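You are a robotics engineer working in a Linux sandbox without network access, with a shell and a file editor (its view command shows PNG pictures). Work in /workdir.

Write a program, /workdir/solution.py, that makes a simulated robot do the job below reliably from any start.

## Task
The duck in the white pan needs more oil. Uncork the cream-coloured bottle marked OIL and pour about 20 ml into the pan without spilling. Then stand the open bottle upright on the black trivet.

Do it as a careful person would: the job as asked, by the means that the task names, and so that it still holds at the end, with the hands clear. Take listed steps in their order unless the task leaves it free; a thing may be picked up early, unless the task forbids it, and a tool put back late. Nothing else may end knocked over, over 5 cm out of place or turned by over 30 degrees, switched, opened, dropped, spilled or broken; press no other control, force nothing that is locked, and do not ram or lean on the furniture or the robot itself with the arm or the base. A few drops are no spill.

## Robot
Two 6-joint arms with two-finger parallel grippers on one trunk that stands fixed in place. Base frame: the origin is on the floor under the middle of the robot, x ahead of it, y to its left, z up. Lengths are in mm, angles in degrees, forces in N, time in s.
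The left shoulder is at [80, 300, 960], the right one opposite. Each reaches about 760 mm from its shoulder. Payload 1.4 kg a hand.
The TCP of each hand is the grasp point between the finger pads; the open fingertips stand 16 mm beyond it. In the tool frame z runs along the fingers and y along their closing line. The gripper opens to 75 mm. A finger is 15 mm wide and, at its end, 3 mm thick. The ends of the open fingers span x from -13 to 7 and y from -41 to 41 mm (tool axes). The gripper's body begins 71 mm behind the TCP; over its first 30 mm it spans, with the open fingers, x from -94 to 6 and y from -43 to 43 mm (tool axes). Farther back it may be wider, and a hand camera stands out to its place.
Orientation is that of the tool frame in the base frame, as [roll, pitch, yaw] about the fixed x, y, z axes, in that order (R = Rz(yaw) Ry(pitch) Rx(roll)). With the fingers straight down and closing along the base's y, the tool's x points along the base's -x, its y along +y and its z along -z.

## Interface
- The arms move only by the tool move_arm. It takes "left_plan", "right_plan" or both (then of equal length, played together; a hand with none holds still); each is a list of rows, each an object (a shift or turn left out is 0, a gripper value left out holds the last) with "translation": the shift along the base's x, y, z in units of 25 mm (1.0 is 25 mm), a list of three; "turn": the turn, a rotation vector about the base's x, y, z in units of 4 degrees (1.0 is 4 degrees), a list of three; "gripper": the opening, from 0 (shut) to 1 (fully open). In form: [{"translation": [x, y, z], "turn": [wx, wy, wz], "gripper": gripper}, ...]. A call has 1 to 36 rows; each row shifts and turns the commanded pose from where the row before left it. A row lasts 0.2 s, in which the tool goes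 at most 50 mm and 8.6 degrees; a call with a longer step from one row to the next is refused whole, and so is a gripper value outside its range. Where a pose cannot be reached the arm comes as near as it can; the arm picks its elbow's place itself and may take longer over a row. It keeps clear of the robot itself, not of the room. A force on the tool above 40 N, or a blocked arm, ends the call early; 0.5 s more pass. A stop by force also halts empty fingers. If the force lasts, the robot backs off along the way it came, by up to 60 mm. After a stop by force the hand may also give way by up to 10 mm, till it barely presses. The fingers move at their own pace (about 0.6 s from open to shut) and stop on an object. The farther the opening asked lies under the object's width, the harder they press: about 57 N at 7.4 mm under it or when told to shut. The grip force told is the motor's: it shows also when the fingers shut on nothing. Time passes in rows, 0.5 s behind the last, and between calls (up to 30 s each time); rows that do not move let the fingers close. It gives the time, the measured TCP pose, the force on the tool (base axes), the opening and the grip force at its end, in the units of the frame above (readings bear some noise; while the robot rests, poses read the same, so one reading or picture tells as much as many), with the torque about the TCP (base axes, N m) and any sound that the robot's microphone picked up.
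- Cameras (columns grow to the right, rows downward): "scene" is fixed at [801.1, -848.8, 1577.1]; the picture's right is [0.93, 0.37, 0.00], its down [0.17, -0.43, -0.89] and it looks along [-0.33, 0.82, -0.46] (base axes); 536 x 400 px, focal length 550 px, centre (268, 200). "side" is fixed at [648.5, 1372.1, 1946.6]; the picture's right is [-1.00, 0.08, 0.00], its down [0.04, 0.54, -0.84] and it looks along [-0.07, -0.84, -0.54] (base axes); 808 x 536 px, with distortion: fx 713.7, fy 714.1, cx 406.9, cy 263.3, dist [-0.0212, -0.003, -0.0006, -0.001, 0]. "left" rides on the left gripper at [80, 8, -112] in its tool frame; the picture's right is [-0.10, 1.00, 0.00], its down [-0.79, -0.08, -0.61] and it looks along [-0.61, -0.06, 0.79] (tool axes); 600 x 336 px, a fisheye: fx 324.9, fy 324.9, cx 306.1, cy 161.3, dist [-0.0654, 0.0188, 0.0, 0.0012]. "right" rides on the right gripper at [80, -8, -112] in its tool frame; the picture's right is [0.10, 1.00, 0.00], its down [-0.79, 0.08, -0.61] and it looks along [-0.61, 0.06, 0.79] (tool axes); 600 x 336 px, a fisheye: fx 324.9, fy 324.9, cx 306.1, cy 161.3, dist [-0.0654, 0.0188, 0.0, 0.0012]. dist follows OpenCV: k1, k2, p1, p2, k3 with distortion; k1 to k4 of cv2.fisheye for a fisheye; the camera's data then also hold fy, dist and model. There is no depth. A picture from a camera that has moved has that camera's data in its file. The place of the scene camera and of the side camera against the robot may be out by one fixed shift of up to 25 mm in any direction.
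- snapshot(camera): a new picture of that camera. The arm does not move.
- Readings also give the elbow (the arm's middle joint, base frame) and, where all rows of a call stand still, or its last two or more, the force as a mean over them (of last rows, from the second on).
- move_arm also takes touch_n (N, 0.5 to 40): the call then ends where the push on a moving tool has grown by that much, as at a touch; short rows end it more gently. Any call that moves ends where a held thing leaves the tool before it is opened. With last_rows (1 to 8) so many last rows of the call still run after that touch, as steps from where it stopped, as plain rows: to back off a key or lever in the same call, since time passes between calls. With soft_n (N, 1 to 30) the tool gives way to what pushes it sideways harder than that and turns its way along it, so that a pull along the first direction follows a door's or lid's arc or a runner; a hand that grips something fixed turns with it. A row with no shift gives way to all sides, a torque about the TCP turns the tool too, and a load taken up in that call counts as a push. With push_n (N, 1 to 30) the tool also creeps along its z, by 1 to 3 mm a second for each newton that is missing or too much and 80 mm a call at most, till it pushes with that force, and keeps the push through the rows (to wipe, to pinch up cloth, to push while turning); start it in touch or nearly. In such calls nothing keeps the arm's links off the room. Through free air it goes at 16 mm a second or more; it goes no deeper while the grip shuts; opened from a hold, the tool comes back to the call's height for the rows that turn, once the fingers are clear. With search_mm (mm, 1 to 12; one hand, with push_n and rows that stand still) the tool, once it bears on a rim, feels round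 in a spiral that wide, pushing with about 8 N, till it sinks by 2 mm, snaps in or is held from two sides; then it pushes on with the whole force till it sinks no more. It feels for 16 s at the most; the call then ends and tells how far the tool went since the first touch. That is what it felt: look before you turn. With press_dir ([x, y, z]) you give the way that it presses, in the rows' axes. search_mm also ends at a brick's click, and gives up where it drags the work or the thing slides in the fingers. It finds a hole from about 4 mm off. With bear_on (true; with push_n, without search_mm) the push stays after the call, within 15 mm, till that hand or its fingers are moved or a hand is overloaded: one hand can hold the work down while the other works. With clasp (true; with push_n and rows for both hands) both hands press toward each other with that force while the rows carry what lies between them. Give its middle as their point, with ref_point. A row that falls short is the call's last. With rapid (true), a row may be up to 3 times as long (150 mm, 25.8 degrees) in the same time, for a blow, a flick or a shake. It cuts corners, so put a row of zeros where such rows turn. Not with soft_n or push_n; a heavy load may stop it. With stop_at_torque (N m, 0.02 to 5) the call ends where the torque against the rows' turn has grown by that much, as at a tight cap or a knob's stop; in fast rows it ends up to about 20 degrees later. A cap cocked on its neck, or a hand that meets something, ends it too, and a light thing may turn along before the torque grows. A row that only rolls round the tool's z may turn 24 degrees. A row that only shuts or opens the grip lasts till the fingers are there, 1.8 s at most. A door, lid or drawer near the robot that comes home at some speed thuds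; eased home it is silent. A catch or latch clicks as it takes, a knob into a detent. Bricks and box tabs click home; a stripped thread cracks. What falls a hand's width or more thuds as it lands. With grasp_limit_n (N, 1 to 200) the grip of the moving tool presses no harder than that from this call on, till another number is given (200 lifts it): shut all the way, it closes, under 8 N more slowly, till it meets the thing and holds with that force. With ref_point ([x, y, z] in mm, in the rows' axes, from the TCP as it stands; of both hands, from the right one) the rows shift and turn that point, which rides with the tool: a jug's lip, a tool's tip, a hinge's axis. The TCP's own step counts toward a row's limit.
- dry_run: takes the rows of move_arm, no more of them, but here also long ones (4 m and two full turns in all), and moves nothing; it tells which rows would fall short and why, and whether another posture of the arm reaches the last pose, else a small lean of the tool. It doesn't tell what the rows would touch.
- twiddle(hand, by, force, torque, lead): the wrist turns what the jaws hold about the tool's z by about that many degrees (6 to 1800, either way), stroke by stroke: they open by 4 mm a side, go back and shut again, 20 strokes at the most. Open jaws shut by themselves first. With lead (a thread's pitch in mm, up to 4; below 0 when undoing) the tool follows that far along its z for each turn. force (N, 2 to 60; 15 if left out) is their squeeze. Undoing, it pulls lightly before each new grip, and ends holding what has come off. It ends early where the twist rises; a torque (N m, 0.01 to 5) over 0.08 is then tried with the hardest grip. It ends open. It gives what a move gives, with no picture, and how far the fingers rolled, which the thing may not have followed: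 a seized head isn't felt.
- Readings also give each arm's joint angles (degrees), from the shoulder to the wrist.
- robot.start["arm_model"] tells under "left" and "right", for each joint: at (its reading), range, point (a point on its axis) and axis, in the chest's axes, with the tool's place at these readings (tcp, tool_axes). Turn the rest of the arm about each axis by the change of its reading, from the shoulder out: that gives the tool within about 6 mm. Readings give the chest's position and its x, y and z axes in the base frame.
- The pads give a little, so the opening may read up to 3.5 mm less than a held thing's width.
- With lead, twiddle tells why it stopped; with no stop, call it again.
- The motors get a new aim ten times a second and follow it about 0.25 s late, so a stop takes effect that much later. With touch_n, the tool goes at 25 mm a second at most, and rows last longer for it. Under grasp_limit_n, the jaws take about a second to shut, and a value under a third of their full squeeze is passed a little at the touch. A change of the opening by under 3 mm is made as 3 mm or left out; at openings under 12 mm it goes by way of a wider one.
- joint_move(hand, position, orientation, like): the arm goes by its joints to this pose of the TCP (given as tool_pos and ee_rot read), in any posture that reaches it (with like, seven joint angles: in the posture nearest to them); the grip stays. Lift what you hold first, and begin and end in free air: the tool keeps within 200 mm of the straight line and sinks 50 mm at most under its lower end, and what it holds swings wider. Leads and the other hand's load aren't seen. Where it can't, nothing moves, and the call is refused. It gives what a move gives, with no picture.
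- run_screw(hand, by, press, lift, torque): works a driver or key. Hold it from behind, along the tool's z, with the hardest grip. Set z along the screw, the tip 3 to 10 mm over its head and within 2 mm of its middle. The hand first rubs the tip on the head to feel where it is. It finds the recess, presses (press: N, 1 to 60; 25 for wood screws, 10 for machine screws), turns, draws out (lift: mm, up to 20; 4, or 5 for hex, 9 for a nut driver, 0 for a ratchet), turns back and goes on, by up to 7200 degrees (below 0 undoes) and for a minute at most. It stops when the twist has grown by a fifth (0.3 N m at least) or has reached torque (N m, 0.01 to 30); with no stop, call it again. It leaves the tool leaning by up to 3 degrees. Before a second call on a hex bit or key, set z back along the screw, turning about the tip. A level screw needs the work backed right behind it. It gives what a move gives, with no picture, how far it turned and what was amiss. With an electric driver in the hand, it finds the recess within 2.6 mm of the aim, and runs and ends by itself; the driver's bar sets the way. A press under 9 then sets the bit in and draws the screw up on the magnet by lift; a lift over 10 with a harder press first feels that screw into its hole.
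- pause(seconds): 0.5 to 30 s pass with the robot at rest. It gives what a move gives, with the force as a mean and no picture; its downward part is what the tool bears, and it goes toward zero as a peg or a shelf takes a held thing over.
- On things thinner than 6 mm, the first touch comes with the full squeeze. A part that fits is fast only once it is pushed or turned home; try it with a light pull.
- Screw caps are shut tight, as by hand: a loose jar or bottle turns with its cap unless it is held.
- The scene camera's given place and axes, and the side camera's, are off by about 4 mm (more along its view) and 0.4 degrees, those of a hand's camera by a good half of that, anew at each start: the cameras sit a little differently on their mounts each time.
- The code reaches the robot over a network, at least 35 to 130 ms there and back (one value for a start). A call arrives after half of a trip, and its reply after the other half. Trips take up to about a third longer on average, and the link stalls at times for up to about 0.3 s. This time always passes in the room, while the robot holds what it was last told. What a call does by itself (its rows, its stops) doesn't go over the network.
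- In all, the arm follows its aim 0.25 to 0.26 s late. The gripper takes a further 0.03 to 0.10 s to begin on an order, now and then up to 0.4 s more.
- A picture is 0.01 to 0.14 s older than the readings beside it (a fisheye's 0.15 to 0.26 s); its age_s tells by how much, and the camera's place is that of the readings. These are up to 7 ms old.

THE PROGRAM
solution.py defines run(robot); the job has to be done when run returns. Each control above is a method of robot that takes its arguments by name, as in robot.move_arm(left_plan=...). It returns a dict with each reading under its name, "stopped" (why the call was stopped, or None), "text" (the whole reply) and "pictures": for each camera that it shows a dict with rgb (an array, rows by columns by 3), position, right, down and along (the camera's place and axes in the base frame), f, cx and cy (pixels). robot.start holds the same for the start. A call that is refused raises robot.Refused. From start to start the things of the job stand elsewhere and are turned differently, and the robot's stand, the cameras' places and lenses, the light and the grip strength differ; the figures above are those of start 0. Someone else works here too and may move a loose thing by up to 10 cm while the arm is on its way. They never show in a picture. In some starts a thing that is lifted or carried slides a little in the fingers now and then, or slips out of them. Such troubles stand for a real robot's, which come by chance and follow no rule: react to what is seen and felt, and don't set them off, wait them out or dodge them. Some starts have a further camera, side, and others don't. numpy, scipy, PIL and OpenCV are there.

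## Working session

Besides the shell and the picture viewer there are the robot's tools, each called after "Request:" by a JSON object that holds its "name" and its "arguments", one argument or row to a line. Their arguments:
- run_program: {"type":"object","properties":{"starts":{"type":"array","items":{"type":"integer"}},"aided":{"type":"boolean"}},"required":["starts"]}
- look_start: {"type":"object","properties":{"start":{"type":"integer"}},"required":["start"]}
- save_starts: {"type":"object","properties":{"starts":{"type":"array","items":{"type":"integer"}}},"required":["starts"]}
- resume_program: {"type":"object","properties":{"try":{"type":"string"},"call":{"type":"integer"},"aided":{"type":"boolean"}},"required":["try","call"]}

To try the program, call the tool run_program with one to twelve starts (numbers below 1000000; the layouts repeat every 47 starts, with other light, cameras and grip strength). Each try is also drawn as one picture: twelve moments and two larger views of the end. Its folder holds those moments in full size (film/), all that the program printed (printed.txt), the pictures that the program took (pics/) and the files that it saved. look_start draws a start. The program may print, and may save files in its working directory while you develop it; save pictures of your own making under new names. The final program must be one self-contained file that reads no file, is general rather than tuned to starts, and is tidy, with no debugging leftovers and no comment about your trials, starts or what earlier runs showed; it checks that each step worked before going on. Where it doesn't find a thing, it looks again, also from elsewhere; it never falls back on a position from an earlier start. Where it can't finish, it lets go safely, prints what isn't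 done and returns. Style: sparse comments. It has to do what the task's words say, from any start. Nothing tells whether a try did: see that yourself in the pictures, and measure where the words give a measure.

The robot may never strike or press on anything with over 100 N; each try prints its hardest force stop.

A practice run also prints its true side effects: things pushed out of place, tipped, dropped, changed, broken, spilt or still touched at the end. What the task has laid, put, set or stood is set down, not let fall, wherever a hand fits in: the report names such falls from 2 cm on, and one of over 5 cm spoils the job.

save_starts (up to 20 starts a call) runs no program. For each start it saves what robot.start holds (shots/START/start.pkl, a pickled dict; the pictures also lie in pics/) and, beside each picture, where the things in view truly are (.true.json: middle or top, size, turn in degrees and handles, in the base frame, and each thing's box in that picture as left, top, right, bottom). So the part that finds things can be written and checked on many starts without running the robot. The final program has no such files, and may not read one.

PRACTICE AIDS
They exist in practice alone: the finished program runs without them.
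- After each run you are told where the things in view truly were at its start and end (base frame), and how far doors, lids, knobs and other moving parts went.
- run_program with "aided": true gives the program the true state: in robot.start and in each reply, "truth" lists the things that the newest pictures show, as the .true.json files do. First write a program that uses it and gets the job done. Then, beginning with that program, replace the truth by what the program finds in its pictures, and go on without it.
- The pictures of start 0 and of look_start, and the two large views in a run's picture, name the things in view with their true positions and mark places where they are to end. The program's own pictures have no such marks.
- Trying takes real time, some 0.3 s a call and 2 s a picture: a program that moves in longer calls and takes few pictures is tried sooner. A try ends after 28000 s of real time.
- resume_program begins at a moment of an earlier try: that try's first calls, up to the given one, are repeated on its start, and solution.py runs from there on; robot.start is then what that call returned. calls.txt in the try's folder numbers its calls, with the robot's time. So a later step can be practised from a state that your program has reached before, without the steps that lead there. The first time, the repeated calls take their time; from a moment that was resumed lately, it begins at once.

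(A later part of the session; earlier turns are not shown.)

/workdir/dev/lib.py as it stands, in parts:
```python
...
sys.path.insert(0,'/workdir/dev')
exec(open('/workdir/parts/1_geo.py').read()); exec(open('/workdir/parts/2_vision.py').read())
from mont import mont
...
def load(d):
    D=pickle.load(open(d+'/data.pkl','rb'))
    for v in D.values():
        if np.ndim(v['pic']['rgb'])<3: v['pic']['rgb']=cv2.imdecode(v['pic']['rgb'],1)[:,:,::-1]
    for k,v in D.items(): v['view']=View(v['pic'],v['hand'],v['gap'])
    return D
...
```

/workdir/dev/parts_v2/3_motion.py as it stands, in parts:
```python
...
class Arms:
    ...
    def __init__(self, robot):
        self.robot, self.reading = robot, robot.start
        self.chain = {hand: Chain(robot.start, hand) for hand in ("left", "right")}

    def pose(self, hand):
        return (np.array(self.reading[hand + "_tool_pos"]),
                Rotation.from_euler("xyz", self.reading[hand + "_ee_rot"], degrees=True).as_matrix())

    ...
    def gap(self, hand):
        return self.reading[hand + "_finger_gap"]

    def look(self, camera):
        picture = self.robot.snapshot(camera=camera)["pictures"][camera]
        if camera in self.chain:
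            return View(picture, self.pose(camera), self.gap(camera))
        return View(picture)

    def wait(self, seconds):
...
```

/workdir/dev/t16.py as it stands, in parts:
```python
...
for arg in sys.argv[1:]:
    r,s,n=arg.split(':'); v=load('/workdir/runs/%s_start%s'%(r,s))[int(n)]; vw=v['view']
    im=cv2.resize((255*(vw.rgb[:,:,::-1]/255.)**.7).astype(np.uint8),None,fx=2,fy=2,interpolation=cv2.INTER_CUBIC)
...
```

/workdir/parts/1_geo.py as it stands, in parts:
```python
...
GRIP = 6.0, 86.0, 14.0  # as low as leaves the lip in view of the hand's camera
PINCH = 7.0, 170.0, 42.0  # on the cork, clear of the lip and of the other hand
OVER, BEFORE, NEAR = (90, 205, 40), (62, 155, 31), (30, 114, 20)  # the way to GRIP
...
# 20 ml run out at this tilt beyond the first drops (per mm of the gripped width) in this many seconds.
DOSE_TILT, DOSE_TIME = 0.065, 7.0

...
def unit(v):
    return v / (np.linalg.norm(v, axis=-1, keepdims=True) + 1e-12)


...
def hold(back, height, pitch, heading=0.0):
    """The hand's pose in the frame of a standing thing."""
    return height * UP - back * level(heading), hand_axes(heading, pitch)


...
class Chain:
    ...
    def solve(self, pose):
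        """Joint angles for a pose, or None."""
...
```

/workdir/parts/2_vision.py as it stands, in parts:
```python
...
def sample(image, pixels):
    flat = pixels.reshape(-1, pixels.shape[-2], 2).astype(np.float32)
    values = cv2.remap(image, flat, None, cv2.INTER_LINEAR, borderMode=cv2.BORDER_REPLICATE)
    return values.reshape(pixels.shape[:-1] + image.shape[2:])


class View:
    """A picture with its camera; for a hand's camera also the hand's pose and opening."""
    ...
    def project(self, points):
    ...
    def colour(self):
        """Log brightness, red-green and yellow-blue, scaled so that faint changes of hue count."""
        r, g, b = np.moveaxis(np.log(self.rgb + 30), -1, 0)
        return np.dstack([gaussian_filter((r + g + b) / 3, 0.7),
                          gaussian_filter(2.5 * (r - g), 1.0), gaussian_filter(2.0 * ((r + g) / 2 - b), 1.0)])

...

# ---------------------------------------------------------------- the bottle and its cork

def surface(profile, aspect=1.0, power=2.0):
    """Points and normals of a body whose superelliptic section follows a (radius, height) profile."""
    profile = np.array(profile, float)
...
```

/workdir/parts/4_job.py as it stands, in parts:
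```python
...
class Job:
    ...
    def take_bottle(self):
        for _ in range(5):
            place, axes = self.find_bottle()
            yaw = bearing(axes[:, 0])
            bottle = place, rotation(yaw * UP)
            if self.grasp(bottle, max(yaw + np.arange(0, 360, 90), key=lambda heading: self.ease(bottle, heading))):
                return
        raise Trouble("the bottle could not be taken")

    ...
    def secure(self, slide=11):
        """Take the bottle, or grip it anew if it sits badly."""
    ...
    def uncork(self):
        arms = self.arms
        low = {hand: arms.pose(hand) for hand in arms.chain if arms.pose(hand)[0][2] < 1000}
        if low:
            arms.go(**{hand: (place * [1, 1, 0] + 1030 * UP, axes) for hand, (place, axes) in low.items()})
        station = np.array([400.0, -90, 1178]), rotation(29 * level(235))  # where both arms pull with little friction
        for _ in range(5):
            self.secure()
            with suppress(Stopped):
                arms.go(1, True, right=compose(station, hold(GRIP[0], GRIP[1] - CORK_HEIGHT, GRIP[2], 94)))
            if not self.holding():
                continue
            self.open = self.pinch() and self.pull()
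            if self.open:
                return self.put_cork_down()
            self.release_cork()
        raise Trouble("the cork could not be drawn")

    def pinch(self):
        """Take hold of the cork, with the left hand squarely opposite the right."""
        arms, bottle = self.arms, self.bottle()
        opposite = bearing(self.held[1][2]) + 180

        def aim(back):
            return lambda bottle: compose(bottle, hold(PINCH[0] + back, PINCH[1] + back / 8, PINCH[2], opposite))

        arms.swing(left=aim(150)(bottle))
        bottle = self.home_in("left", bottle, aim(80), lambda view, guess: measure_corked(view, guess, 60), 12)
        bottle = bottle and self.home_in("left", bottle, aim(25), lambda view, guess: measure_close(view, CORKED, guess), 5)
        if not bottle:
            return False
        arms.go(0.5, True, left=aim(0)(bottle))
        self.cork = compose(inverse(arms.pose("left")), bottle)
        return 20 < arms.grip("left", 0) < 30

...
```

View /workdir/dev/v.png

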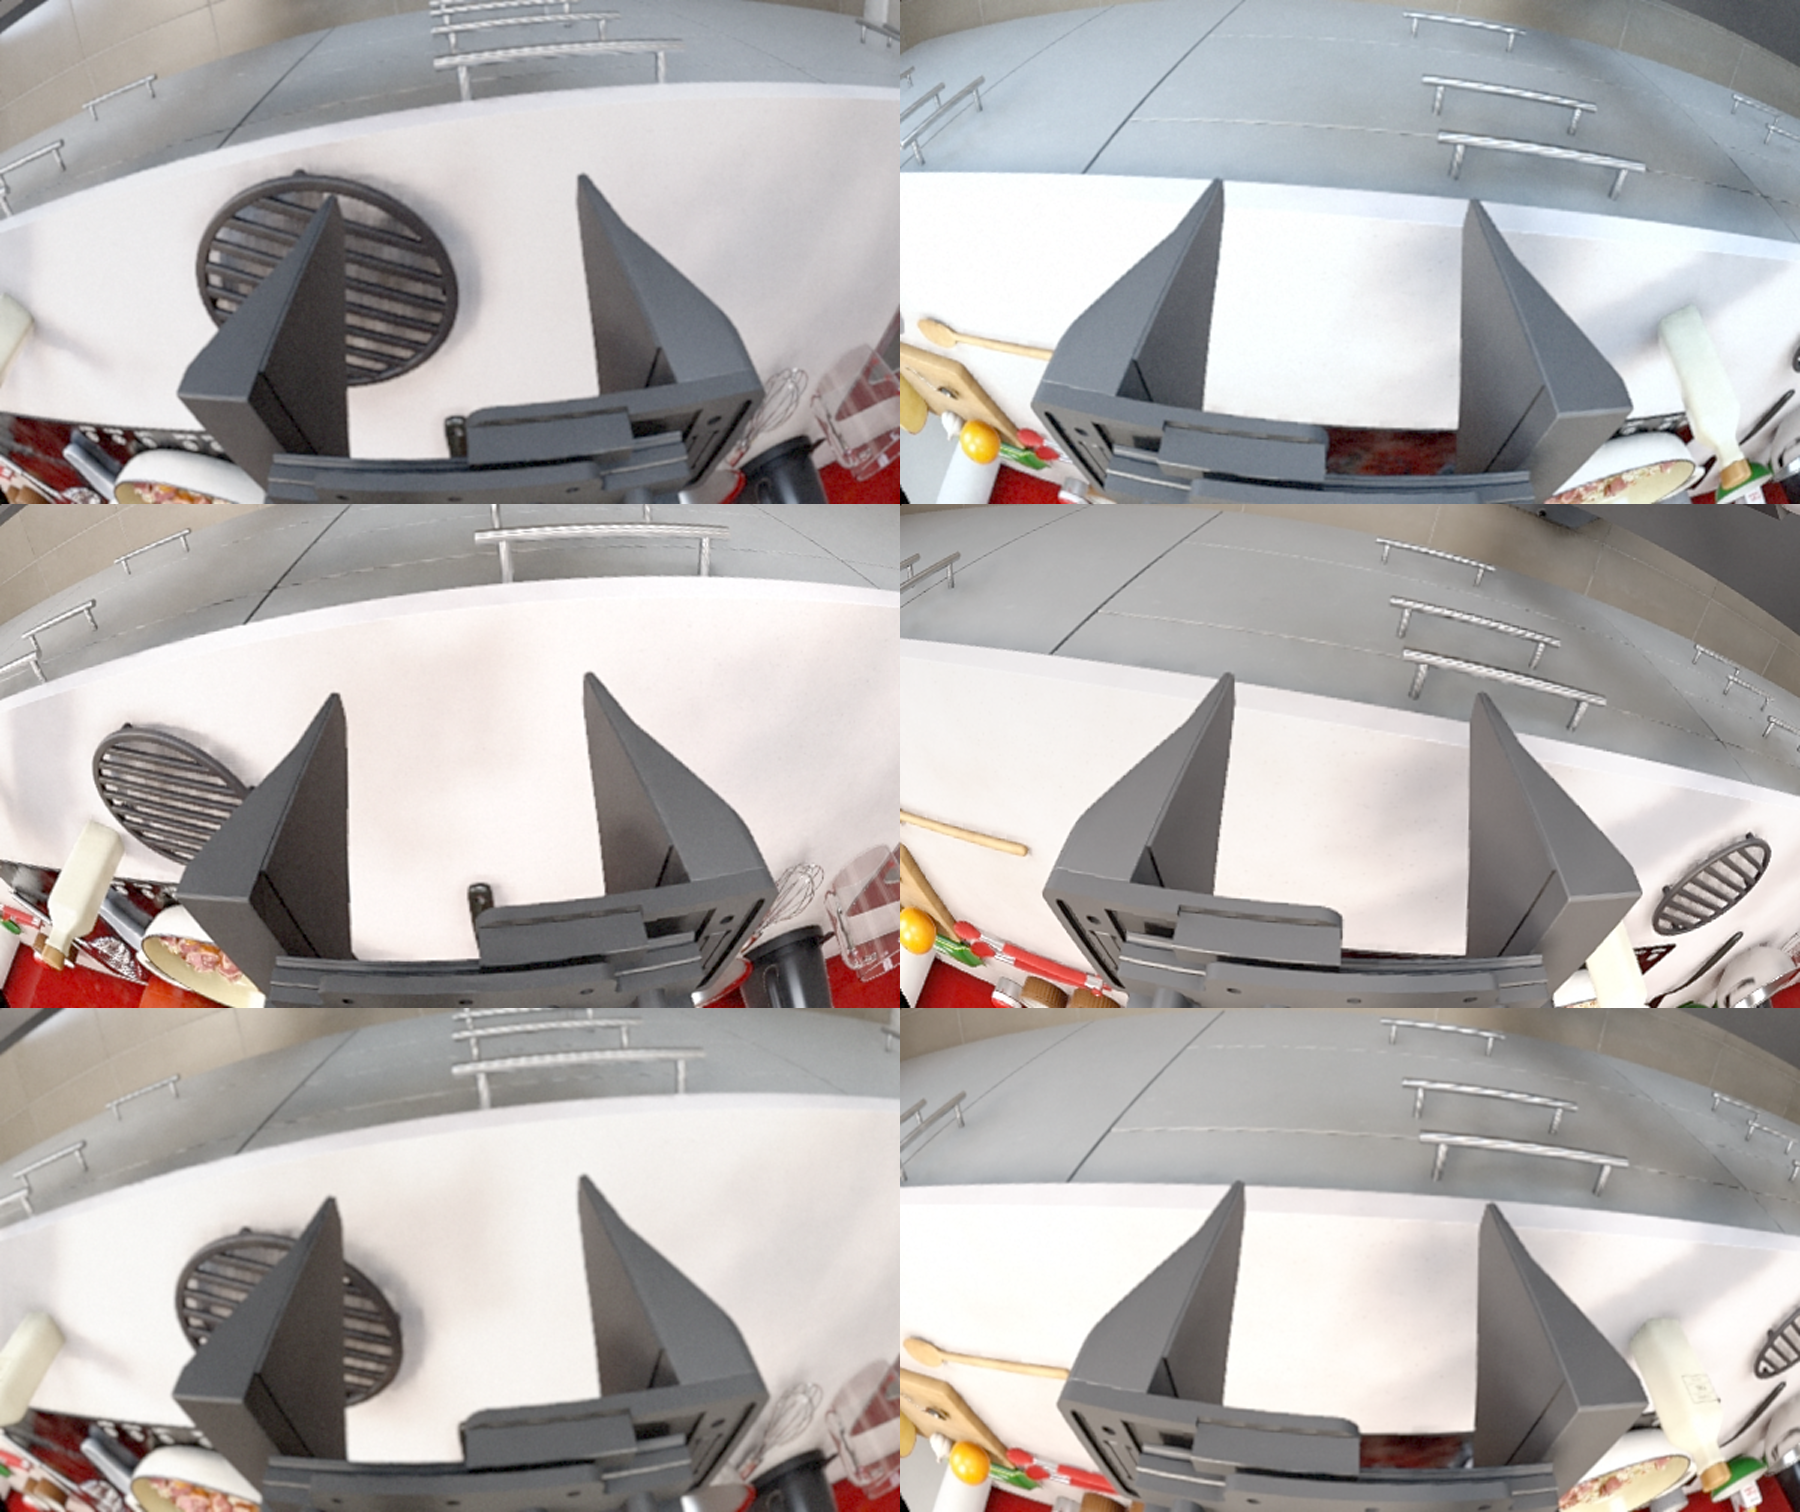

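```bash
cd /workdir/dev; cat > t18.py <<'E'
from lib import *
from scipy.optimize import least_squares
V=[]
for s in range(40):
    st=pickle.load(open('/workdir/shots/%d/start.pkl'%s,'rb'))
    for h in ('left','right'):
        pose=np.array(st[h+'_tool_pos']),Rotation.from_euler('xyz',st[h+'_ee_rot'],degrees=True).as_matrix()
        v=View(st['pictures'][h],pose,st[h+'_finger_gap']); v.tag='%d%s'%(s,h[0]); V.append(v)
print(sorted({round(v.gap) for v in V}))
def back(v,px,axis,val):
    def P(q): 
        p=np.insert(q,axis,val); return p
    r=least_squares(lambda q:v.project(v.hand[0]+v.hand[1]@P(q))-px,[0.,0.]); return P(r.x)
v=V[11]; print(v.tag)  # start 5 right
for name,pts,axis,val in (('inner-',[(1234,678),(1229,740),(1222,820),(1215,895)],1,-37.5),('inner+',[(1473,698),(1469,740),(1468,820),(1466,900)],1,37.5),
  ('outer-',[(1225,675),(1190,725),(1150,760),(1100,812),(1075,838),(1045,888)],0,6),('outer+',[(1484,694),(1520,742),(1550,775),(1600,826),(1622,855),(1641,892)],0,6)):
    print(name,[back(v,(np.array(p)-[900,504]+.5)/1.5-.5,axis,val).round(1).tolist() for p in pts])
E
python t18.py
```

```text
[75]
5r
inner- [[6.2, -37.5, 9.4], [-8.9, -37.5, -1.2], [-25.5, -37.5, -18.1], [-37.8, -37.5, -36.7]]
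inner+ [[0.5, 37.5, 18.9], [-11.3, 37.5, 11.7], [-27.2, 37.5, -9.1], [-41.4, 37.5, -30.2]]
outer- [[6.0, -40.8, 11.3], [6.0, -44.1, -15.2], [6.0, -50.2, -30.3], [6.0, -56.3, -48.9], [6.0, -59.4, -57.2], [6.0, -61.0, -70.9]]
outer+ [[6.0, 38.7, 12.8], [6.0, 44.1, -11.0], [6.0, 49.2, -24.4], [6.0, 57.8, -42.5], [6.0, 60.7, -51.8], [6.0, 61.8, -62.9]]
```

```bash
cd /workdir/dev; cat > t19.py <<'E'
exec(open('t18.py').read().split('def back')[0])
INNER=np.array([(2,37.5,14),(-9,37.5,6),(-26,37.5,-13),(-39,37.5,-33.)])
OUTER=np.array([(6,40,10),(6,44,-13),(6,50,-28),(6,57,-46),(6,60,-55),(6,61.5,-64.)])
def model(lines):
    P=[];O=[];W=[]
    for li,(line,out) in enumerate(zip(lines,((-1,0,1),(0,1,0)))):
        for side in (1,-1):
            for i in range(len(line)-1):
                for t in np.linspace(0.1,0.9,6):
                    P.append(((1-t)*line[i]+t*line[i+1])*[1,side,1]); O.append(((line[i+1]-line[i])*[1,side,1],np.array(out)*[1,side,1])); W.append((li,i,t))
    return np.array(P),np.array(O),W
def geom(v,P,O,shift):
    f=lambda X:v.project(v.hand[0]+(X-shift)@v.hand[1].T)
    px=f(P); t=unit(f(P+0.01*O[:,0])-px); n=t[:,::-1]*[1,-1]; n*=np.sign(((f(P+O[:,1])-px)*n).sum(-1))[:,None]
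    return px,n,f
G=np.stack(np.meshgrid(*[np.arange(-12,12.1,1.5)]*3),-1).reshape(-1,3)
def coarse(v,P,O):
    px,n,f=geom(v,P,O,0); p=v.project(v.hand[0]+(P[None]-G[:,None])@v.hand[1].T); b=v.colour[...,0]
    sc=np.clip(sample(b,p+2*n)-sample(b,p-2*n),-.1,.5).mean(-1); return G[sc.argmax()].copy()
def edges(v,px,n,w):
    o=np.linspace(-w,w,25); b=v.colour[...,0]; p=px[:,None]+o[:,None]*n[:,None]
    g=np.maximum(sample(b,p+.5*n[:,None])-sample(b,p-.5*n[:,None]),0)**3
    return g@o/(g.sum(1)+1e-9), g.max(1)**(1/3)>0.12
lines=[INNER,OUTER]; P,O,W=model(lines)
S=np.array([coarse(v,P,O) for v in V])
for it in range(8):
    P,O,W=model(lines); A=[];B=[]
    for k,v in enumerate(V):
        for _ in range(2):
            px,n,f=geom(v,P,O,S[k]); e,ok=edges(v,px,n,4); w=ok/(1+(e/1.)**2)
            J=np.array([((f(P-d)-px)*n).sum(-1) for d in np.eye(3)]).T
            S[k]+=np.linalg.solve(J.T*w@J+0.01*np.eye(3),J.T@(w*e))
        px,n,f=geom(v,P,O,S[k]); e,ok=edges(v,px,n,4); w=ok/(1+(e/1.)**2); v.res=np.sqrt((w*e*e).sum()/w.sum()),ok.mean()
        Jm=np.zeros((len(P),10))
        for j,(li,i,t) in enumerate(W):
            d=np.array([1,0,0]) if li==0 else np.array([0,np.sign(P[j,1]),0]); g=((f(P[j:j+1]+d)-px[j])*n[j]).sum()
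            Jm[j,4*li+i]=g*(1-t); Jm[j,4*li+i+1]=g*t
        J=np.array([((f(P-d)-px)*n).sum(-1) for d in np.eye(3)]).T
        m=S.mean(0) if k==0 else m
        e=e+J@m
        A.append(Jm*np.sqrt(w)[:,None]); B.append(e*np.sqrt(w))
    d=np.linalg.lstsq(np.vstack(A),np.concatenate(B),rcond=None)[0]; INNER[:,0]+=d[:4]; OUTER[:,1]+=d[4:]; S-=m
    print(it,m,d,np.mean([v.res for v in V],0))
print(INNER,OUTER)
for k in range(0,80,2): print(V[k].tag,S[k],'%.2f %.2f'%V[k].res,'  ',S[k+1],'%.2f %.2f'%V[k+1].res)
print(S.std(0), (S@np.array([-.61,0,.79])).std())
E
python t19.py
```

```text
[75]
0 [-1.1  0.7 -3.1] [-2.4 -4.3 -0.8  0.1  1.2  1.6  2.   2.5  2.1  1.1] [0.7 0.9]
1 [-0.1 -0.   0.6] [-2.   0.9  1.1  0.5 -0.  -0.2 -0.2 -0.2  0.  -0.3] [0.6 0.9]
2 [-0.   0.6 -0.3] [-1.2 -0.4 -0.2 -0.1  0.   0.   0.1 -0.   0.2 -0.3] [0.6 0.9]
3 [-0.   0.1  0.1] [-0.4  0.2  0.2  0.1 -0.  -0.  -0.  -0.   0.1 -0.2] [0.6 0.9]
4 [-0.   0.5 -0.1] [-0.3 -0.1 -0.1 -0.   0.   0.   0.  -0.   0.1 -0.3] [0.6 0.9]
5 [-0.   0.1  0.1] [ 0.   0.2  0.1  0.1  0.  -0.  -0.   0.   0.  -0.2] [0.6 0.9]
6 [-0.   0.5 -0.1] [-0.2 -0.2 -0.1 -0.1 -0.   0.   0.  -0.   0.  -0.2] [0.6 0.9]
7 [-0.   0.2  0. ] [ 0.   0.1  0.1  0.  -0.  -0.   0.   0.  -0.  -0.1] [0.6 0.9]
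[[ -4.4  37.5  14. ]
 [-12.6  37.5   6. ]
 [-25.8  37.5 -13. ]
 [-38.3  37.5 -33. ]] [[  6.   41.1  10. ]
 [  6.   45.4 -13. ]
 [  6.   51.9 -28. ]
 [  6.   59.3 -46. ]
 [  6.   62.6 -55. ]
 [  6.   61.  -64. ]]
0l [ 1.9  0.8 -0.1] 0.56 0.72    [1.1 3.  4.4] 0.60 1.00
1l [ 2.6  0.9 -2.6] 0.50 0.89    [-2.1  2.6  0.7] 0.54 0.99
2l [ 2.9 -2.2  0.2] 0.65 0.85    [-3.4  0.8  1.8] 0.68 1.00
3l [-1.3  2.7 -1.9] 0.71 0.89    [ 3.3  1.7 -4.4] 0.79 1.00
4l [ 1.1  1.  -4.3] 0.56 0.85    [ 4.3  0.9 -3.2] 0.65 1.00
5l [-1.2 -0.2  0.7] 0.40 0.93    [0.3 0.3 0.7] 0.70 1.00
6l [-1.7  0.7  3.3] 0.43 0.91    [0.9 1.  0.3] 0.50 1.00
7l [ 1.9  1.8 -1.9] 0.42 1.00    [0.  0.9 1.9] 0.60 0.93
8l [-3.2  1.1 -1.8] 0.59 0.80    [-0.3 -0.6  0.6] 0.58 1.00
9l [ 0.8 -0.5 -1.4] 0.47 1.00    [ 5.  -0.9 -1.7] 0.56 0.92
10l [-0.5  0.8  2. ] 0.51 0.93    [ 3.7 -1.3 -2.3] 0.63 1.00
11l [ 2.5  1.5 -3.4] 0.48 0.89    [-0.3 -3.4  0.3] 0.61 1.00
12l [-1.7  1.   0.3] 0.53 0.80    [ 2.3 -2.3  1.7] 0.57 1.00
13l [ 0.1 -0.7 -4. ] 0.51 0.96    [ 4.9  0.8 -3.4] 0.56 0.99
14l [-2.6  1.7  2.1] 0.50 0.88    [ 0.6 -0.3 -2.8] 0.51 0.99
15l [ 0.1  1.5 -2.6] 0.43 0.98    [-2.4  0.4  0.9] 0.61 0.96
16l [ 0.9 -0.7  0.4] 0.51 0.95    [ 4.3  1.4 -1.4] 0.56 1.00
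17l [-3.5  1.2  0.7] 0.45 0.86    [-0.7 -1.2  0.9] 0.63 1.00
18l [-3.3 -2.3  7.6] 0.46 0.90    [ 1.1  1.6 -0.9] 0.49 1.00
19l [-1.9  3.4  2.5] 0.62 0.82    [-1.8 -0.3  1.9] 0.56 1.00
20l [ 0.9 -0.8  0.4] 0.56 0.80    [-0.8 -0.3 -1.5] 0.51 0.99
21l [-5.9 -0.   4.8] 0.55 0.88    [-2.5  1.6  2. ] 0.59 1.00
22l [-2.4  1.5 -0.7] 0.48 0.90    [-1.9 -0.2  4.3] 0.54 1.00
23l [ 4.6  0.8 -3.8] 0.45 0.90    [-1.2 -0.5  2.2] 0.63 1.00
24l [ 4.8 -0.8 -4. ] 0.50 0.89    [-0.7 -2.1  0.8] 0.50 1.00
25l [-0.6 -0.8 -1.8] 0.49 0.90    [ 2.2 -0.6 -2.1] 0.56 1.00
26l [1.4 0.9 1.5] 0.60 0.70    [ 1.1  2.8 -3.8] 0.49 1.00
27l [-0.5  0.4  0. ] 0.57 0.79    [2.1 0.1 3.4] 0.51 0.99
28l [ 1.8 -1.1 -1.1] 0.58 0.94    [-2.4  0.8 -0.6] 0.52 1.00
29l [-5.8  2.9  2.9] 0.59 0.86    [ 1.2 -0.6  0.6] 0.53 1.00
30l [ 2.5  2.5 -4.4] 0.47 0.90    [-2.1  2.   4.5] 0.45 1.00
31l [0.8 0.5 1.9] 0.46 0.99    [-1.  -0.7 -1.1] 0.58 0.81
32l [ 0.5  0.5 -3.2] 0.50 0.90    [-2.7  0.6  2.8] 0.61 1.00
33l [-0.2  1.1 -0.1] 0.48 0.99    [-0.8 -0.7 -0.3] 0.68 0.81
34l [-1.2  0.9  2.7] 0.61 0.85    [-0.4  0.8  0.8] 0.67 1.00
35l [ 0.3  0.8 -2.7] 0.64 0.91    [-0.7 -0.2 -2.1] 0.51 1.00
36l [ 1.2  3.  -4.8] 0.58 0.96    [-0.8 -1.4  0.2] 0.61 1.00
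37l [-3.  -1.   2.7] 0.55 0.90    [-3.2 -1.1  5.2] 0.62 0.96
38l [-2.4  1.8 -0.2] 0.49 0.88    [-2.4  1.3  3.9] 0.65 1.00
39l [-0.7 -0.6 -0.2] 0.53 0.89    [1.5 1.9 0. ] 0.54 1.00
[2.3 1.4 2.6] 3.13325465030509
```

```bash
cd /workdir; python - <<'E'
def rep(a,b):
    global s
    assert s.count(a)==1,a
    s=s.replace(a,b)
p='parts/2_vision.py'; s=open(p).read()
rep('''

# ---------------------------------------------------------------- the bottle and its cork
''','''

# The inner and the outer edge of a finger as its camera sees them (tool axes, y from the pad).
FINGER = {-1: [(-4.4, 0, 14), (-12.6, 0, 6), (-25.8, 0, -13), (-38.3, 0, -33)],
          1: [(6, 3.6, 10), (6, 7.9, -13), (6, 14.4, -28), (6, 21.8, -46), (6, 25, -55)]}


def mount_error(view):
    """How far a hand's camera sits from its given place (tool axes), judged by the outline of the dark fingers."""
    edges = np.vstack([np.linspace((*a, outward), (*b, outward), 8)
                       for outward, line in FINGER.items() for a, b in zip(line, line[1:])]) + [0, view.gap / 2, 0, 0]
    edges = np.vstack([edges, edges * [1, -1, 1, -1]])
    best = np.zeros(3)
    for step, count in ((1.6, 8), (0.4, 5)):
        shifts = best + step * np.array(list(product(range(-count, count + 1), repeat=3)))
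        points = edges[:, :3] - shifts[:, None]
        outside, inside = (sample(view.colour[..., 0], view.project(view.hand[0] + (points + side * edges[:, 3:] * [0, 1, 0]) @ view.hand[1].T))
                           for side in (step, -step))
        score = np.tanh(2 * (outside - inside)).mean(-1)
        best = shifts[score.argmax()]
    return best if score.max() > 0.15 else np.zeros(3)


# ---------------------------------------------------------------- the bottle and its cork
''')
open(p,'w').write(s)
p='parts/3_motion.py'; s=open(p).read()
rep('''for hand in ("left", "right")}

    def pose''','''for hand in ("left", "right")}
        self.mount = {hand: mount_error(View(robot.start["pictures"][hand], self.pose(hand), self.gap(hand)))
                      for hand in self.chain}

    def pose''')
rep('''        if camera in self.chain:
            return View(picture, self.pose(camera), self.gap(camera))
        return View(picture)
''','''        if camera not in self.chain:
            return View(picture)
        picture["position"] = picture["position"] + self.pose(camera)[1] @ self.mount[camera]
        return View(picture, self.pose(camera), self.gap(camera))
''')
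open(p,'w').write(s)
E
cd dev; cat > t20.py <<'E'
exec(open('t18.py').read().split('def back')[0])
src=open('/workdir/parts/2_vision.py').read(); i=src.index('def mount_error'); exec(src[i:src.index('# -----',i)].replace('return best if score.max() > 0.15 else np.zeros(3)','return best,score.max()'))
t=time.time(); R=[mount_error(v) for v in V]; print((time.time()-t)/80)
for k in range(0,80,4): print(*['%s %s %.2f |'%(V[j].tag,R[j][0],R[j][1]) for j in range(k,k+4)])
print(np.mean([r[0] for r in R],0),np.std([r[0] for r in R],0))
# other pictures of the same start
for d in ('035_start18','035_start16','034_start7'):
    D=load('/workdir/runs/'+d)
    for h in ('left','right'): print(d,h,[(r[0].round(1).tolist(),round(float(r[1]),2)) for r in [mount_error(v['view']) for v in D.values() if v['camera']==h and v['gap']>70][:4]])
E
python t20.py
```

```text
[75]
0.0930897057056427
0l [1.6 1.2 0.4] 0.46 | 0r [0.8 3.2 5.2] 0.68 | 1l [ 2.4  1.2 -2. ] 0.56 | 1r [-2.   2.8  0.4] 0.62 |
2l [ 2.8 -2.   0.4] 0.54 | 2r [-3.6  1.2  2.4] 0.66 | 3l [-0.8  2.8 -2.8] 0.44 | 3r [ 3.2  2.  -4. ] 0.64 |
4l [ 1.2  1.2 -4. ] 0.55 | 4r [ 4.   1.2 -2.8] 0.61 | 5l [-1.2  0.   0.8] 0.72 | 5r [0.4 0.8 0.8] 0.66 |
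6l [-2.   0.8  4. ] 0.70 | 6r [0.8 1.2 0.4] 0.67 | 7l [ 1.6  2.  -1.2] 0.63 | 7r [0.  1.2 1.6] 0.53 |
8l [-3.2  1.2 -2. ] 0.53 | 8r [-0.4 -0.4  0.8] 0.67 | 9l [ 0.4 -0.4 -0.4] 0.60 | 9r [ 4.8 -0.4 -1.2] 0.53 |
10l [-0.4  0.8  2.8] 0.67 | 10r [ 3.2 -0.8 -1.2] 0.64 | 11l [ 2.8  1.6 -4.4] 0.63 | 11r [-0.4 -3.2  0.4] 0.64 |
12l [-1.6  1.2 -0.4] 0.52 | 12r [ 2.  -2.   2.4] 0.71 | 13l [ 0.  -0.4 -4. ] 0.66 | 13r [ 4.8  1.2 -3.2] 0.64 |
14l [-2.4  2.   1.6] 0.66 | 14r [ 0.8  0.  -3.2] 0.71 | 15l [ 0.   1.6 -2.4] 0.58 | 15r [-2.4  0.8  0.4] 0.49 |
16l [ 1.2 -0.4  0. ] 0.70 | 16r [ 4.4  1.6 -1.6] 0.69 | 17l [-3.6  1.2  1.2] 0.62 | 17r [-1.2 -0.8  2. ] 0.65 |
18l [-3.2 -2.   7.2] 0.71 | 18r [ 1.2  2.  -1.2] 0.68 | 19l [-2.   3.6  2. ] 0.52 | 19r [-2.  0.  2.] 0.64 |
20l [ 0.8 -0.8  0.8] 0.54 | 20r [-0.8  0.  -1.2] 0.70 | 21l [-6.4  0.   6. ] 0.59 | 21r [-2.4  2.   1.6] 0.68 |
22l [-2.4  1.6 -1.2] 0.67 | 22r [-2.   0.   4.8] 0.68 | 23l [ 4.8  0.8 -4. ] 0.71 | 23r [-1.6  0.   3.2] 0.71 |
24l [ 4.8 -0.8 -3.6] 0.60 | 24r [-0.4 -2.   0. ] 0.72 | 25l [-0.8 -0.8 -1.2] 0.62 | 25r [ 2.  -0.4 -1.6] 0.66 |
26l [1.6 0.8 0.8] 0.47 | 26r [ 1.2  3.2 -4. ] 0.70 | 27l [-0.4  0.4  0. ] 0.55 | 27r [2.  0.4 3.6] 0.65 |
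28l [ 2.  -0.8 -1.6] 0.68 | 28r [-2.4  1.2 -0.4] 0.62 | 29l [-6.   2.8  4.4] 0.51 | 29r [ 1.2 -0.4  0.8] 0.72 |
30l [ 2.4  2.8 -4.4] 0.67 | 30r [-2.4  2.4  5.2] 0.70 | 31l [0.4 0.4 2.8] 0.63 | 31r [-1.2 -0.4 -0.4] 0.48 |
32l [ 0.8  0.8 -4.4] 0.66 | 32r [-3.2  0.8  4. ] 0.64 | 33l [-0.4  1.2  0.4] 0.61 | 33r [-1.2 -0.4  0.8] 0.47 |
34l [-1.2  1.2  2.4] 0.56 | 34r [-0.8  1.2  1.6] 0.64 | 35l [ 0.   0.8 -1.6] 0.56 | 35r [-0.4  0.  -3.2] 0.64 |
36l [ 1.2  3.2 -4.8] 0.62 | 36r [-0.8 -1.2  0.4] 0.62 | 37l [-2.8 -0.8  2. ] 0.66 | 37r [-3.2 -0.8  5.6] 0.64 |
38l [-2.4  2.   0. ] 0.69 | 38r [-2.4  1.6  3.6] 0.69 | 39l [-0.4 -0.4 -1.2] 0.63 | 39r [1.2 2.4 0.8] 0.61 |
[-0.1  0.7  0.2] [2.4 1.4 2.8]
035_start18 left [([-2.0, -0.8, 3.6], 0.42), ([-2.0, 1.2, -2.8], 0.33), ([-2.4, -0.8, 5.2], 0.47), ([-2.0, -0.8, 3.6], 0.43)]
035_start18 right [([-1.2, 3.2, 3.2], 0.31), ([-7.6, -12.0, -10.8], 0.2), ([1.2, 2.0, 1.2], 0.23), ([5.6, -0.4, -8.0], 0.3)]
035_start16 left [([2.4, 0.8, -4.4], 0.42), ([1.6, 1.2, -4.4], 0.4), ([1.6, 0.0, -4.4], 0.25)]
035_start16 right [([4.8, 1.6, -1.6], 0.38), ([13.2, 2.0, 12.4], 0.15), ([13.2, 2.0, 10.4], 0.18), ([12.4, -2.0, -12.8], 0.17)]
034_start7 left [([2.4, 2.8, -6.0], 0.47), ([2.8, 2.8, -6.0], 0.45), ([0.4, 1.6, 0.8], 0.45), ([1.6, 2.0, -0.4], 0.3)]
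034_start7 right [([0.8, 0.8, 2.0], 0.39), ([-4.8, 3.2, 11.6], 0.35), ([-4.8, 3.6, 11.6], 0.33), ([-1.6, 1.6, 6.4], 0.38)]
```

```bash
cd /workdir; python - <<'E'
def rep(a,b):
    global s
    assert s.count(a)==1,a
    s=s.replace(a,b)
p='parts/2_vision.py'; s=open(p).read()
rep("score.max() > 0.15 else np.zeros(3)","score.max() > 0.3 else np.zeros(3)")
open(p,'w').write(s)
p='parts/1_geo.py'; s=open(p).read()
rep("PINCH = 7.0, 170.0, 42.0","PINCH = 5.5, 169.0, 42.0")
rep("0.065, 7.0","0.07, 7.0")
open(p,'w').write(s)
p='parts/4_job.py'; s=open(p).read()
rep('''        for _ in range(5):
            self.secure()''','''        for deeper in (0, 2, 4, 2, 7, 4):
            self.secure()''')
rep("self.pinch() and","self.pinch(deeper) and")
rep("    def pinch(self):","    def pinch(self, deeper):")
rep("hold(PINCH[0] + back, PINCH[1] + back / 8,","hold(PINCH[0] - deeper + back, PINCH[1] + back / 8 - deeper / 2,")
open(p,'w').write(s)
E
./build.sh dev/trace.py
```

```text
(no output)
```

Request:
{"name": "run_program", "arguments": {
  "starts": [18,21,15,10],
  "aided": true
}}

```text
start 18: the program ran to its end; ended at 219 s after 304 calls; force stops 0; side effects: none; picture: runs/036_start18/film.png
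truly, at the start (base frame, mm): oil bottle middle [389.0, -152.0, 976.0], turned -60.0 degrees; shallow casserole pan middle [770.0, -60.0, 934.0], turned -90.0 degrees; trivet top [436.0, 58.0, 918.0], turned -11.0 degrees; trivet middle [436.0, 58.0, 909.0], turned -11.0 degrees; cork stopper middle [389.0, -152.0, 1055.0], turned -60.0 degrees; hob power key middle [624.0, 60.0, 905.0], slid to -0.0 (shut 0.0, open 2.0); top drawer unit drawer middle [640.0, 400.0, 777.0], slid to 0.0 (shut 0.0, open 635.0); slotted turner middle [758.0, 267.0, 916.0], turned -2.0 degrees; steel mixing bowl middle [715.0, 450.0, 950.0], turned -90.0 degrees; minus key middle [624.0, 15.0, 905.0], slid to -0.0 (shut 0.0, open 2.0)
truly, at the end (base frame, mm): oil bottle middle [437.0, 74.0, 994.0], turned -47.0 degrees; shallow casserole pan middle [770.0, -60.0, 934.0], turned -90.0 degrees; trivet top [436.0, 58.0, 918.0], turned -11.0 degrees; trivet middle [436.0, 58.0, 909.0], turned -11.0 degrees; cork stopper middle [455.0, 270.0, 913.0], turned 85.0 degrees; minus key middle [624.0, 15.0, 905.0], slid to -0.0 (shut 0.0, open 2.0); plus key middle [624.0, -25.0, 905.0], slid to -0.0 (shut 0.0, open 2.0); hob power key middle [624.0, 60.0, 905.0], slid to -0.0 (shut 0.0, open 2.0); left zone key middle [624.0, -90.0, 905.0], slid to -0.0 (shut 0.0, open 2.0); duck piece middle [668.0, 4.0, 924.0], turned -90.0 degrees; middle zone key middle [624.0, -145.0, 905.0], slid to -0.0 (shut 0.0, open 2.0); duck piece middle [665.0, -86.0, 921.0], turned -90.0 degrees; duck piece middle [685.0, -57.0, 919.0], turned -90.0 degrees; duck piece middle [691.0, 6.0, 920.0], turned -90.0 degrees; duck piece middle [698.0, 43.0, 924.0], turned -91.0 degrees; right zone key middle [624.0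, -200.0, 905.0], slid to -0.0 (shut 0.0, open 2.0)
truly, parts that move: hob power key slides from 0 (shut) to 2 (open) mm: -0 at the start, -0 to -0 on the way, -0 at the end; top drawer unit drawer slides from 0 (shut) to 635 (open) mm: 0 at the start, 0 to 0 on the way, 0 at the end; minus key slides from 0 (shut) to 2 (open) mm: -0 at the start, -0 to -0 on the way, -0 at the end; right zone key slides from 0 (shut) to 2 (open) mm: -0 at the start, -0 to -0 on the way, -0 at the end; middle zone key slides from 0 (shut) to 2 (open) mm: -0 at the start, -0 to -0 on the way, -0 at the end; left zone key slides from 0 (shut) to 2 (open) mm: -0 at the start, -0 to -0 on the way, -0 at the end; plus key slides from 0 (shut) to 2 (open) mm: -0 at the start, -0 to -0 on the way, -0 at the end

start 21: the program ran to its end; ended at 184 s after 312 calls; force stops 0; side effects: none; picture: runs/036_start21/film.png
truly, at the start (base frame, mm): oil bottle middle [454.0, -85.0, 976.0], turned 40.0 degrees; shallow casserole pan middle [770.0, -110.0, 934.0], turned -90.0 degrees; trivet top [462.0, 125.0, 918.0], turned 5.0 degrees; trivet middle [462.0, 125.0, 909.0], turned 5.0 degrees; cork stopper middle [454.0, -85.0, 1055.0], turned 40.0 degrees; top drawer unit drawer middle [640.0, 350.0, 777.0], slid to 0.0 (shut 0.0, open 635.0); steel mixing bowl middle [715.0, 400.0, 950.0], turned -90.0 degrees; slotted turner middle [758.0, 217.0, 916.0], turned -2.0 degrees
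truly, at the end (base frame, mm): oil bottle middle [460.0, 132.0, 994.0], turned 46.0 degrees; shallow casserole pan middle [770.0, -110.0, 934.0], turned -90.0 degrees; trivet top [462.0, 125.0, 918.0], turned 5.0 degrees; trivet middle [462.0, 125.0, 909.0], turned 5.0 degrees; cork stopper middle [484.0, 331.0, 913.0], turned -175.0 degrees; hob power key middle [624.0, 10.0, 905.0], slid to -0.0 (shut 0.0, open 2.0); minus key middle [624.0, -35.0, 905.0], slid to -0.0 (shut 0.0, open 2.0); plus key middle [624.0, -75.0, 905.0], slid to -0.0 (shut 0.0, open 2.0); duck piece middle [668.0, -46.0, 924.0], turned -90.0 degrees; duck piece middle [698.0, -7.0, 924.0], turned -91.0 degrees; left zone key middle [624.0, -140.0, 905.0], slid to -0.0 (shut 0.0, open 2.0); duck piece middle [691.0, -44.0, 920.0], turned -90.0 degrees; duck piece middle [706.0, -34.0, 920.0], turned -90.0 degrees; duck piece middle [685.0, -107.0, 919.0], turned -90.0 degrees; duck piece middle [665.0, -136.0, 921.0], turned -90.0 degrees; duck piece middle [729.0, 2.0, 925.0], turned -90.0 degrees
truly, parts that move: top drawer unit drawer slides from 0 (shut) to 635 (open) mm: 0 at the start, 0 to 0 on the way, 0 at the end; middle zone key slides from 0 (shut) to 2 (open) mm: -0 at the start, -0 to -0 on the way, -0 at the end; left zone key slides from 0 (shut) to 2 (open) mm: -0 at the start, -0 to -0 on the way, -0 at the end; right zone key slides from 0 (shut) to 2 (open) mm: -0 at the start, -0 to -0 on the way, -0 at the end; plus key slides from 0 (shut) to 2 (open) mm: -0 at the start, -0 to -0 on the way, -0 at the end; minus key slides from 0 (shut) to 2 (open) mm: -0 at the start, -0 to -0 on the way, -0 at the end; hob power key slides from 0 (shut) to 2 (open) mm: -0 at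 the start, -0 to -0 on the way, -0 at the end

start 15: the program ran to its end; ended at 203 s after 292 calls; force stops 0; side effects: none; picture: runs/036_start15/film.png
truly, at the start (base frame, mm): oil bottle middle [439.0, -269.0, 976.0], turned 136.0 degrees; shallow casserole pan middle [820.0, -210.0, 934.0], turned -90.0 degrees; trivet top [453.0, -52.0, 918.0], turned -6.0 degrees; cork stopper middle [439.0, -269.0, 1055.0], turned 136.0 degrees; trivet middle [453.0, -52.0, 909.0], turned -6.0 degrees; right zone key middle [674.0, -350.0, 905.0], slid to -0.0 (shut 0.0, open 2.0); middle zone key middle [674.0, -295.0, 905.0], slid to -0.0 (shut 0.0, open 2.0); top drawer unit drawer middle [690.0, 250.0, 777.0], slid to 0.0 (shut 0.0, open 635.0); left zone key middle [674.0, -240.0, 905.0], slid to -0.0 (shut 0.0, open 2.0); top pan drawer unit pan drawer middle [689.0, -450.0, 776.0], slid to 0.0 (shut 0.0, open 635.0); plus key middle [674.0, -175.0, 905.0], slid to -0.0 (shut 0.0, open 2.0); duck piece middle [715.0, -236.0, 921.0], turned -90.0 degrees; duck piece middle [730.0, -290.0, 921.0], turned -90.0 degrees; minus key middle [674.0, -135.0, 905.0], slid to -0.0 (shut 0.0, open 2.0)
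truly, at the end (base frame, mm): oil bottle middle [454.0, -72.0, 994.0], turned 124.0 degrees; shallow casserole pan middle [820.0, -210.0, 934.0], turned -90.0 degrees; trivet top [453.0, -52.0, 918.0], turned -6.0 degrees; trivet middle [453.0, -52.0, 909.0], turned -6.0 degrees; cork stopper middle [467.0, 138.0, 913.0], turned -111.0 degrees; minus key middle [674.0, -135.0, 905.0], slid to -0.0 (shut 0.0, open 2.0); hob power key middle [674.0, -90.0, 905.0], slid to -0.0 (shut 0.0, open 2.0); plus key middle [674.0, -175.0, 905.0], slid to -0.0 (shut 0.0, open 2.0); left zone key middle [674.0, -240.0, 905.0], slid to -0.0 (shut 0.0, open 2.0); duck piece middle [718.0, -146.0, 924.0], turned -90.0 degrees; middle zone key middle [674.0, -295.0, 905.0], slid to -0.0 (shut 0.0, open 2.0); duck piece middle [715.0, -236.0, 921.0], turned -90.0 degrees; duck piece middle [741.0, -144.0, 920.0], turned -90.0 degrees; duck piece middle [735.0, -207.0, 919.0], turned -90.0 degrees; duck piece middle [748.0, -107.0, 924.0], turned -91.0 degrees; duck piece middle [756.0, -134.0, 920.0], turned -90.0 degrees
truly, parts that move: right zone key slides from 0 (shut) to 2 (open) mm: -0 at the start, -0 to -0 on the way, -0 at the end; middle zone key slides from 0 (shut) to 2 (open) mm: -0 at the start, -0 to -0 on the way, -0 at the end; top drawer unit drawer slides from 0 (shut) to 635 (open) mm: 0 at the start, 0 to 0 on the way, 0 at the end; left zone key slides from 0 (shut) to 2 (open) mm: -0 at the start, -0 to -0 on the way, -0 at the end; top pan drawer unit pan drawer slides from 0 (shut) to 635 (open) mm: 0 at the start, 0 to 0 on the way, 0 at the end; plus key slides from 0 (shut) to 2 (open) mm: -0 at the start, -0 to -0 on the way, -0 at the end; minus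 key slides from 0 (shut) to 2 (open) mm: -0 at the start, -0 to -0 on the way, -0 at the end; hob power key slides from 0 (shut) to 2 (open) mm: -0 at the start, -0 to -0 on the way, -0 at the end

start 10: the program ran to its end; ended at 291 s after 375 calls; force stops 1, the hardest at 40 N; side effects: none; picture: runs/036_start10/film.png
truly, at the start (base frame, mm): oil bottle middle [514.0, -119.0, 976.0], turned 45.0 degrees; shallow casserole pan middle [770.0, -60.0, 934.0], turned -90.0 degrees; trivet top [430.0, 80.0, 918.0], turned -90.0 degrees; trivet middle [430.0, 80.0, 909.0], turned -90.0 degrees; hob power key middle [624.0, 60.0, 905.0], slid to -0.0 (shut 0.0, open 2.0); cork stopper middle [514.0, -119.0, 1055.0], turned 45.0 degrees; top drawer unit drawer middle [640.0, 400.0, 777.0], slid to 0.0 (shut 0.0, open 635.0); slotted turner middle [758.0, 267.0, 916.0], turned -2.0 degrees; steel mixing bowl middle [715.0, 450.0, 950.0], turned -90.0 degrees; minus key middle [624.0, 15.0, 905.0], slid to -0.0 (shut 0.0, open 2.0)
truly, at the end (base frame, mm): oil bottle middle [526.0, -128.0, 976.0], turned 23.0 degrees; shallow casserole pan middle [770.0, -60.0, 934.0], turned -90.0 degrees; trivet top [430.0, 80.0, 918.0], turned -90.0 degrees; cork stopper middle [449.0, 276.0, 913.0], turned 178.0 degrees; middle zone key middle [624.0, -145.0, 905.0], slid to -0.0 (shut 0.0, open 2.0); right zone key middle [624.0, -200.0, 905.0], slid to -0.0 (shut 0.0, open 2.0); trivet middle [430.0, 80.0, 909.0], turned -90.0 degrees; duck piece middle [665.0, -86.0, 921.0], turned -90.0 degrees; plus key middle [624.0, -25.0, 905.0], slid to -0.0 (shut 0.0, open 2.0); duck piece middle [680.0, -140.0, 921.0], turned -90.0 degrees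; duck piece middle [689.0, -104.0, 923.0], turned -90.0 degrees; minus key middle [624.0, 15.0, 905.0], slid to -0.0 (shut 0.0, open 2.0); duck piece middle [703.0, -158.0, 924.0], turned -90.0 degrees; duck piece middle [685.0, -57.0, 919.0], turned -90.0 degrees; duck piece middle [704.0, -120.0, 920.0], turned -90.0 degrees; duck piece middle [668.0, 4.0, 924.0], turned -90.0 degrees
truly, parts that move: hob power key slides from 0 (shut) to 2 (open) mm: -0 at the start, -0 to -0 on the way, -0 at the end; top drawer unit drawer slides from 0 (shut) to 635 (open) mm: 0 at the start, 0 to 0 on the way, 0 at the end; minus key slides from 0 (shut) to 2 (open) mm: -0 at the start, -0 to -0 on the way, -0 at the end; right zone key slides from 0 (shut) to 2 (open) mm: -0 at the start, -0 to -0 on the way, -0 at the end; middle zone key slides from 0 (shut) to 2 (open) mm: -0 at the start, -0 to -0 on the way, -0 at the end; left zone key slides from 0 (shut) to 2 (open) mm: -0 at the start, -0 to -0 on the way, -0 at the end; plus key slides from 0 (shut) to 2 (open) mm: -0 at the start, -0 to -0 on the way, -0 at the end
Not done: pour the oil, stand the bottle on the trivet (the bottle could not be held steady over the pan).
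```

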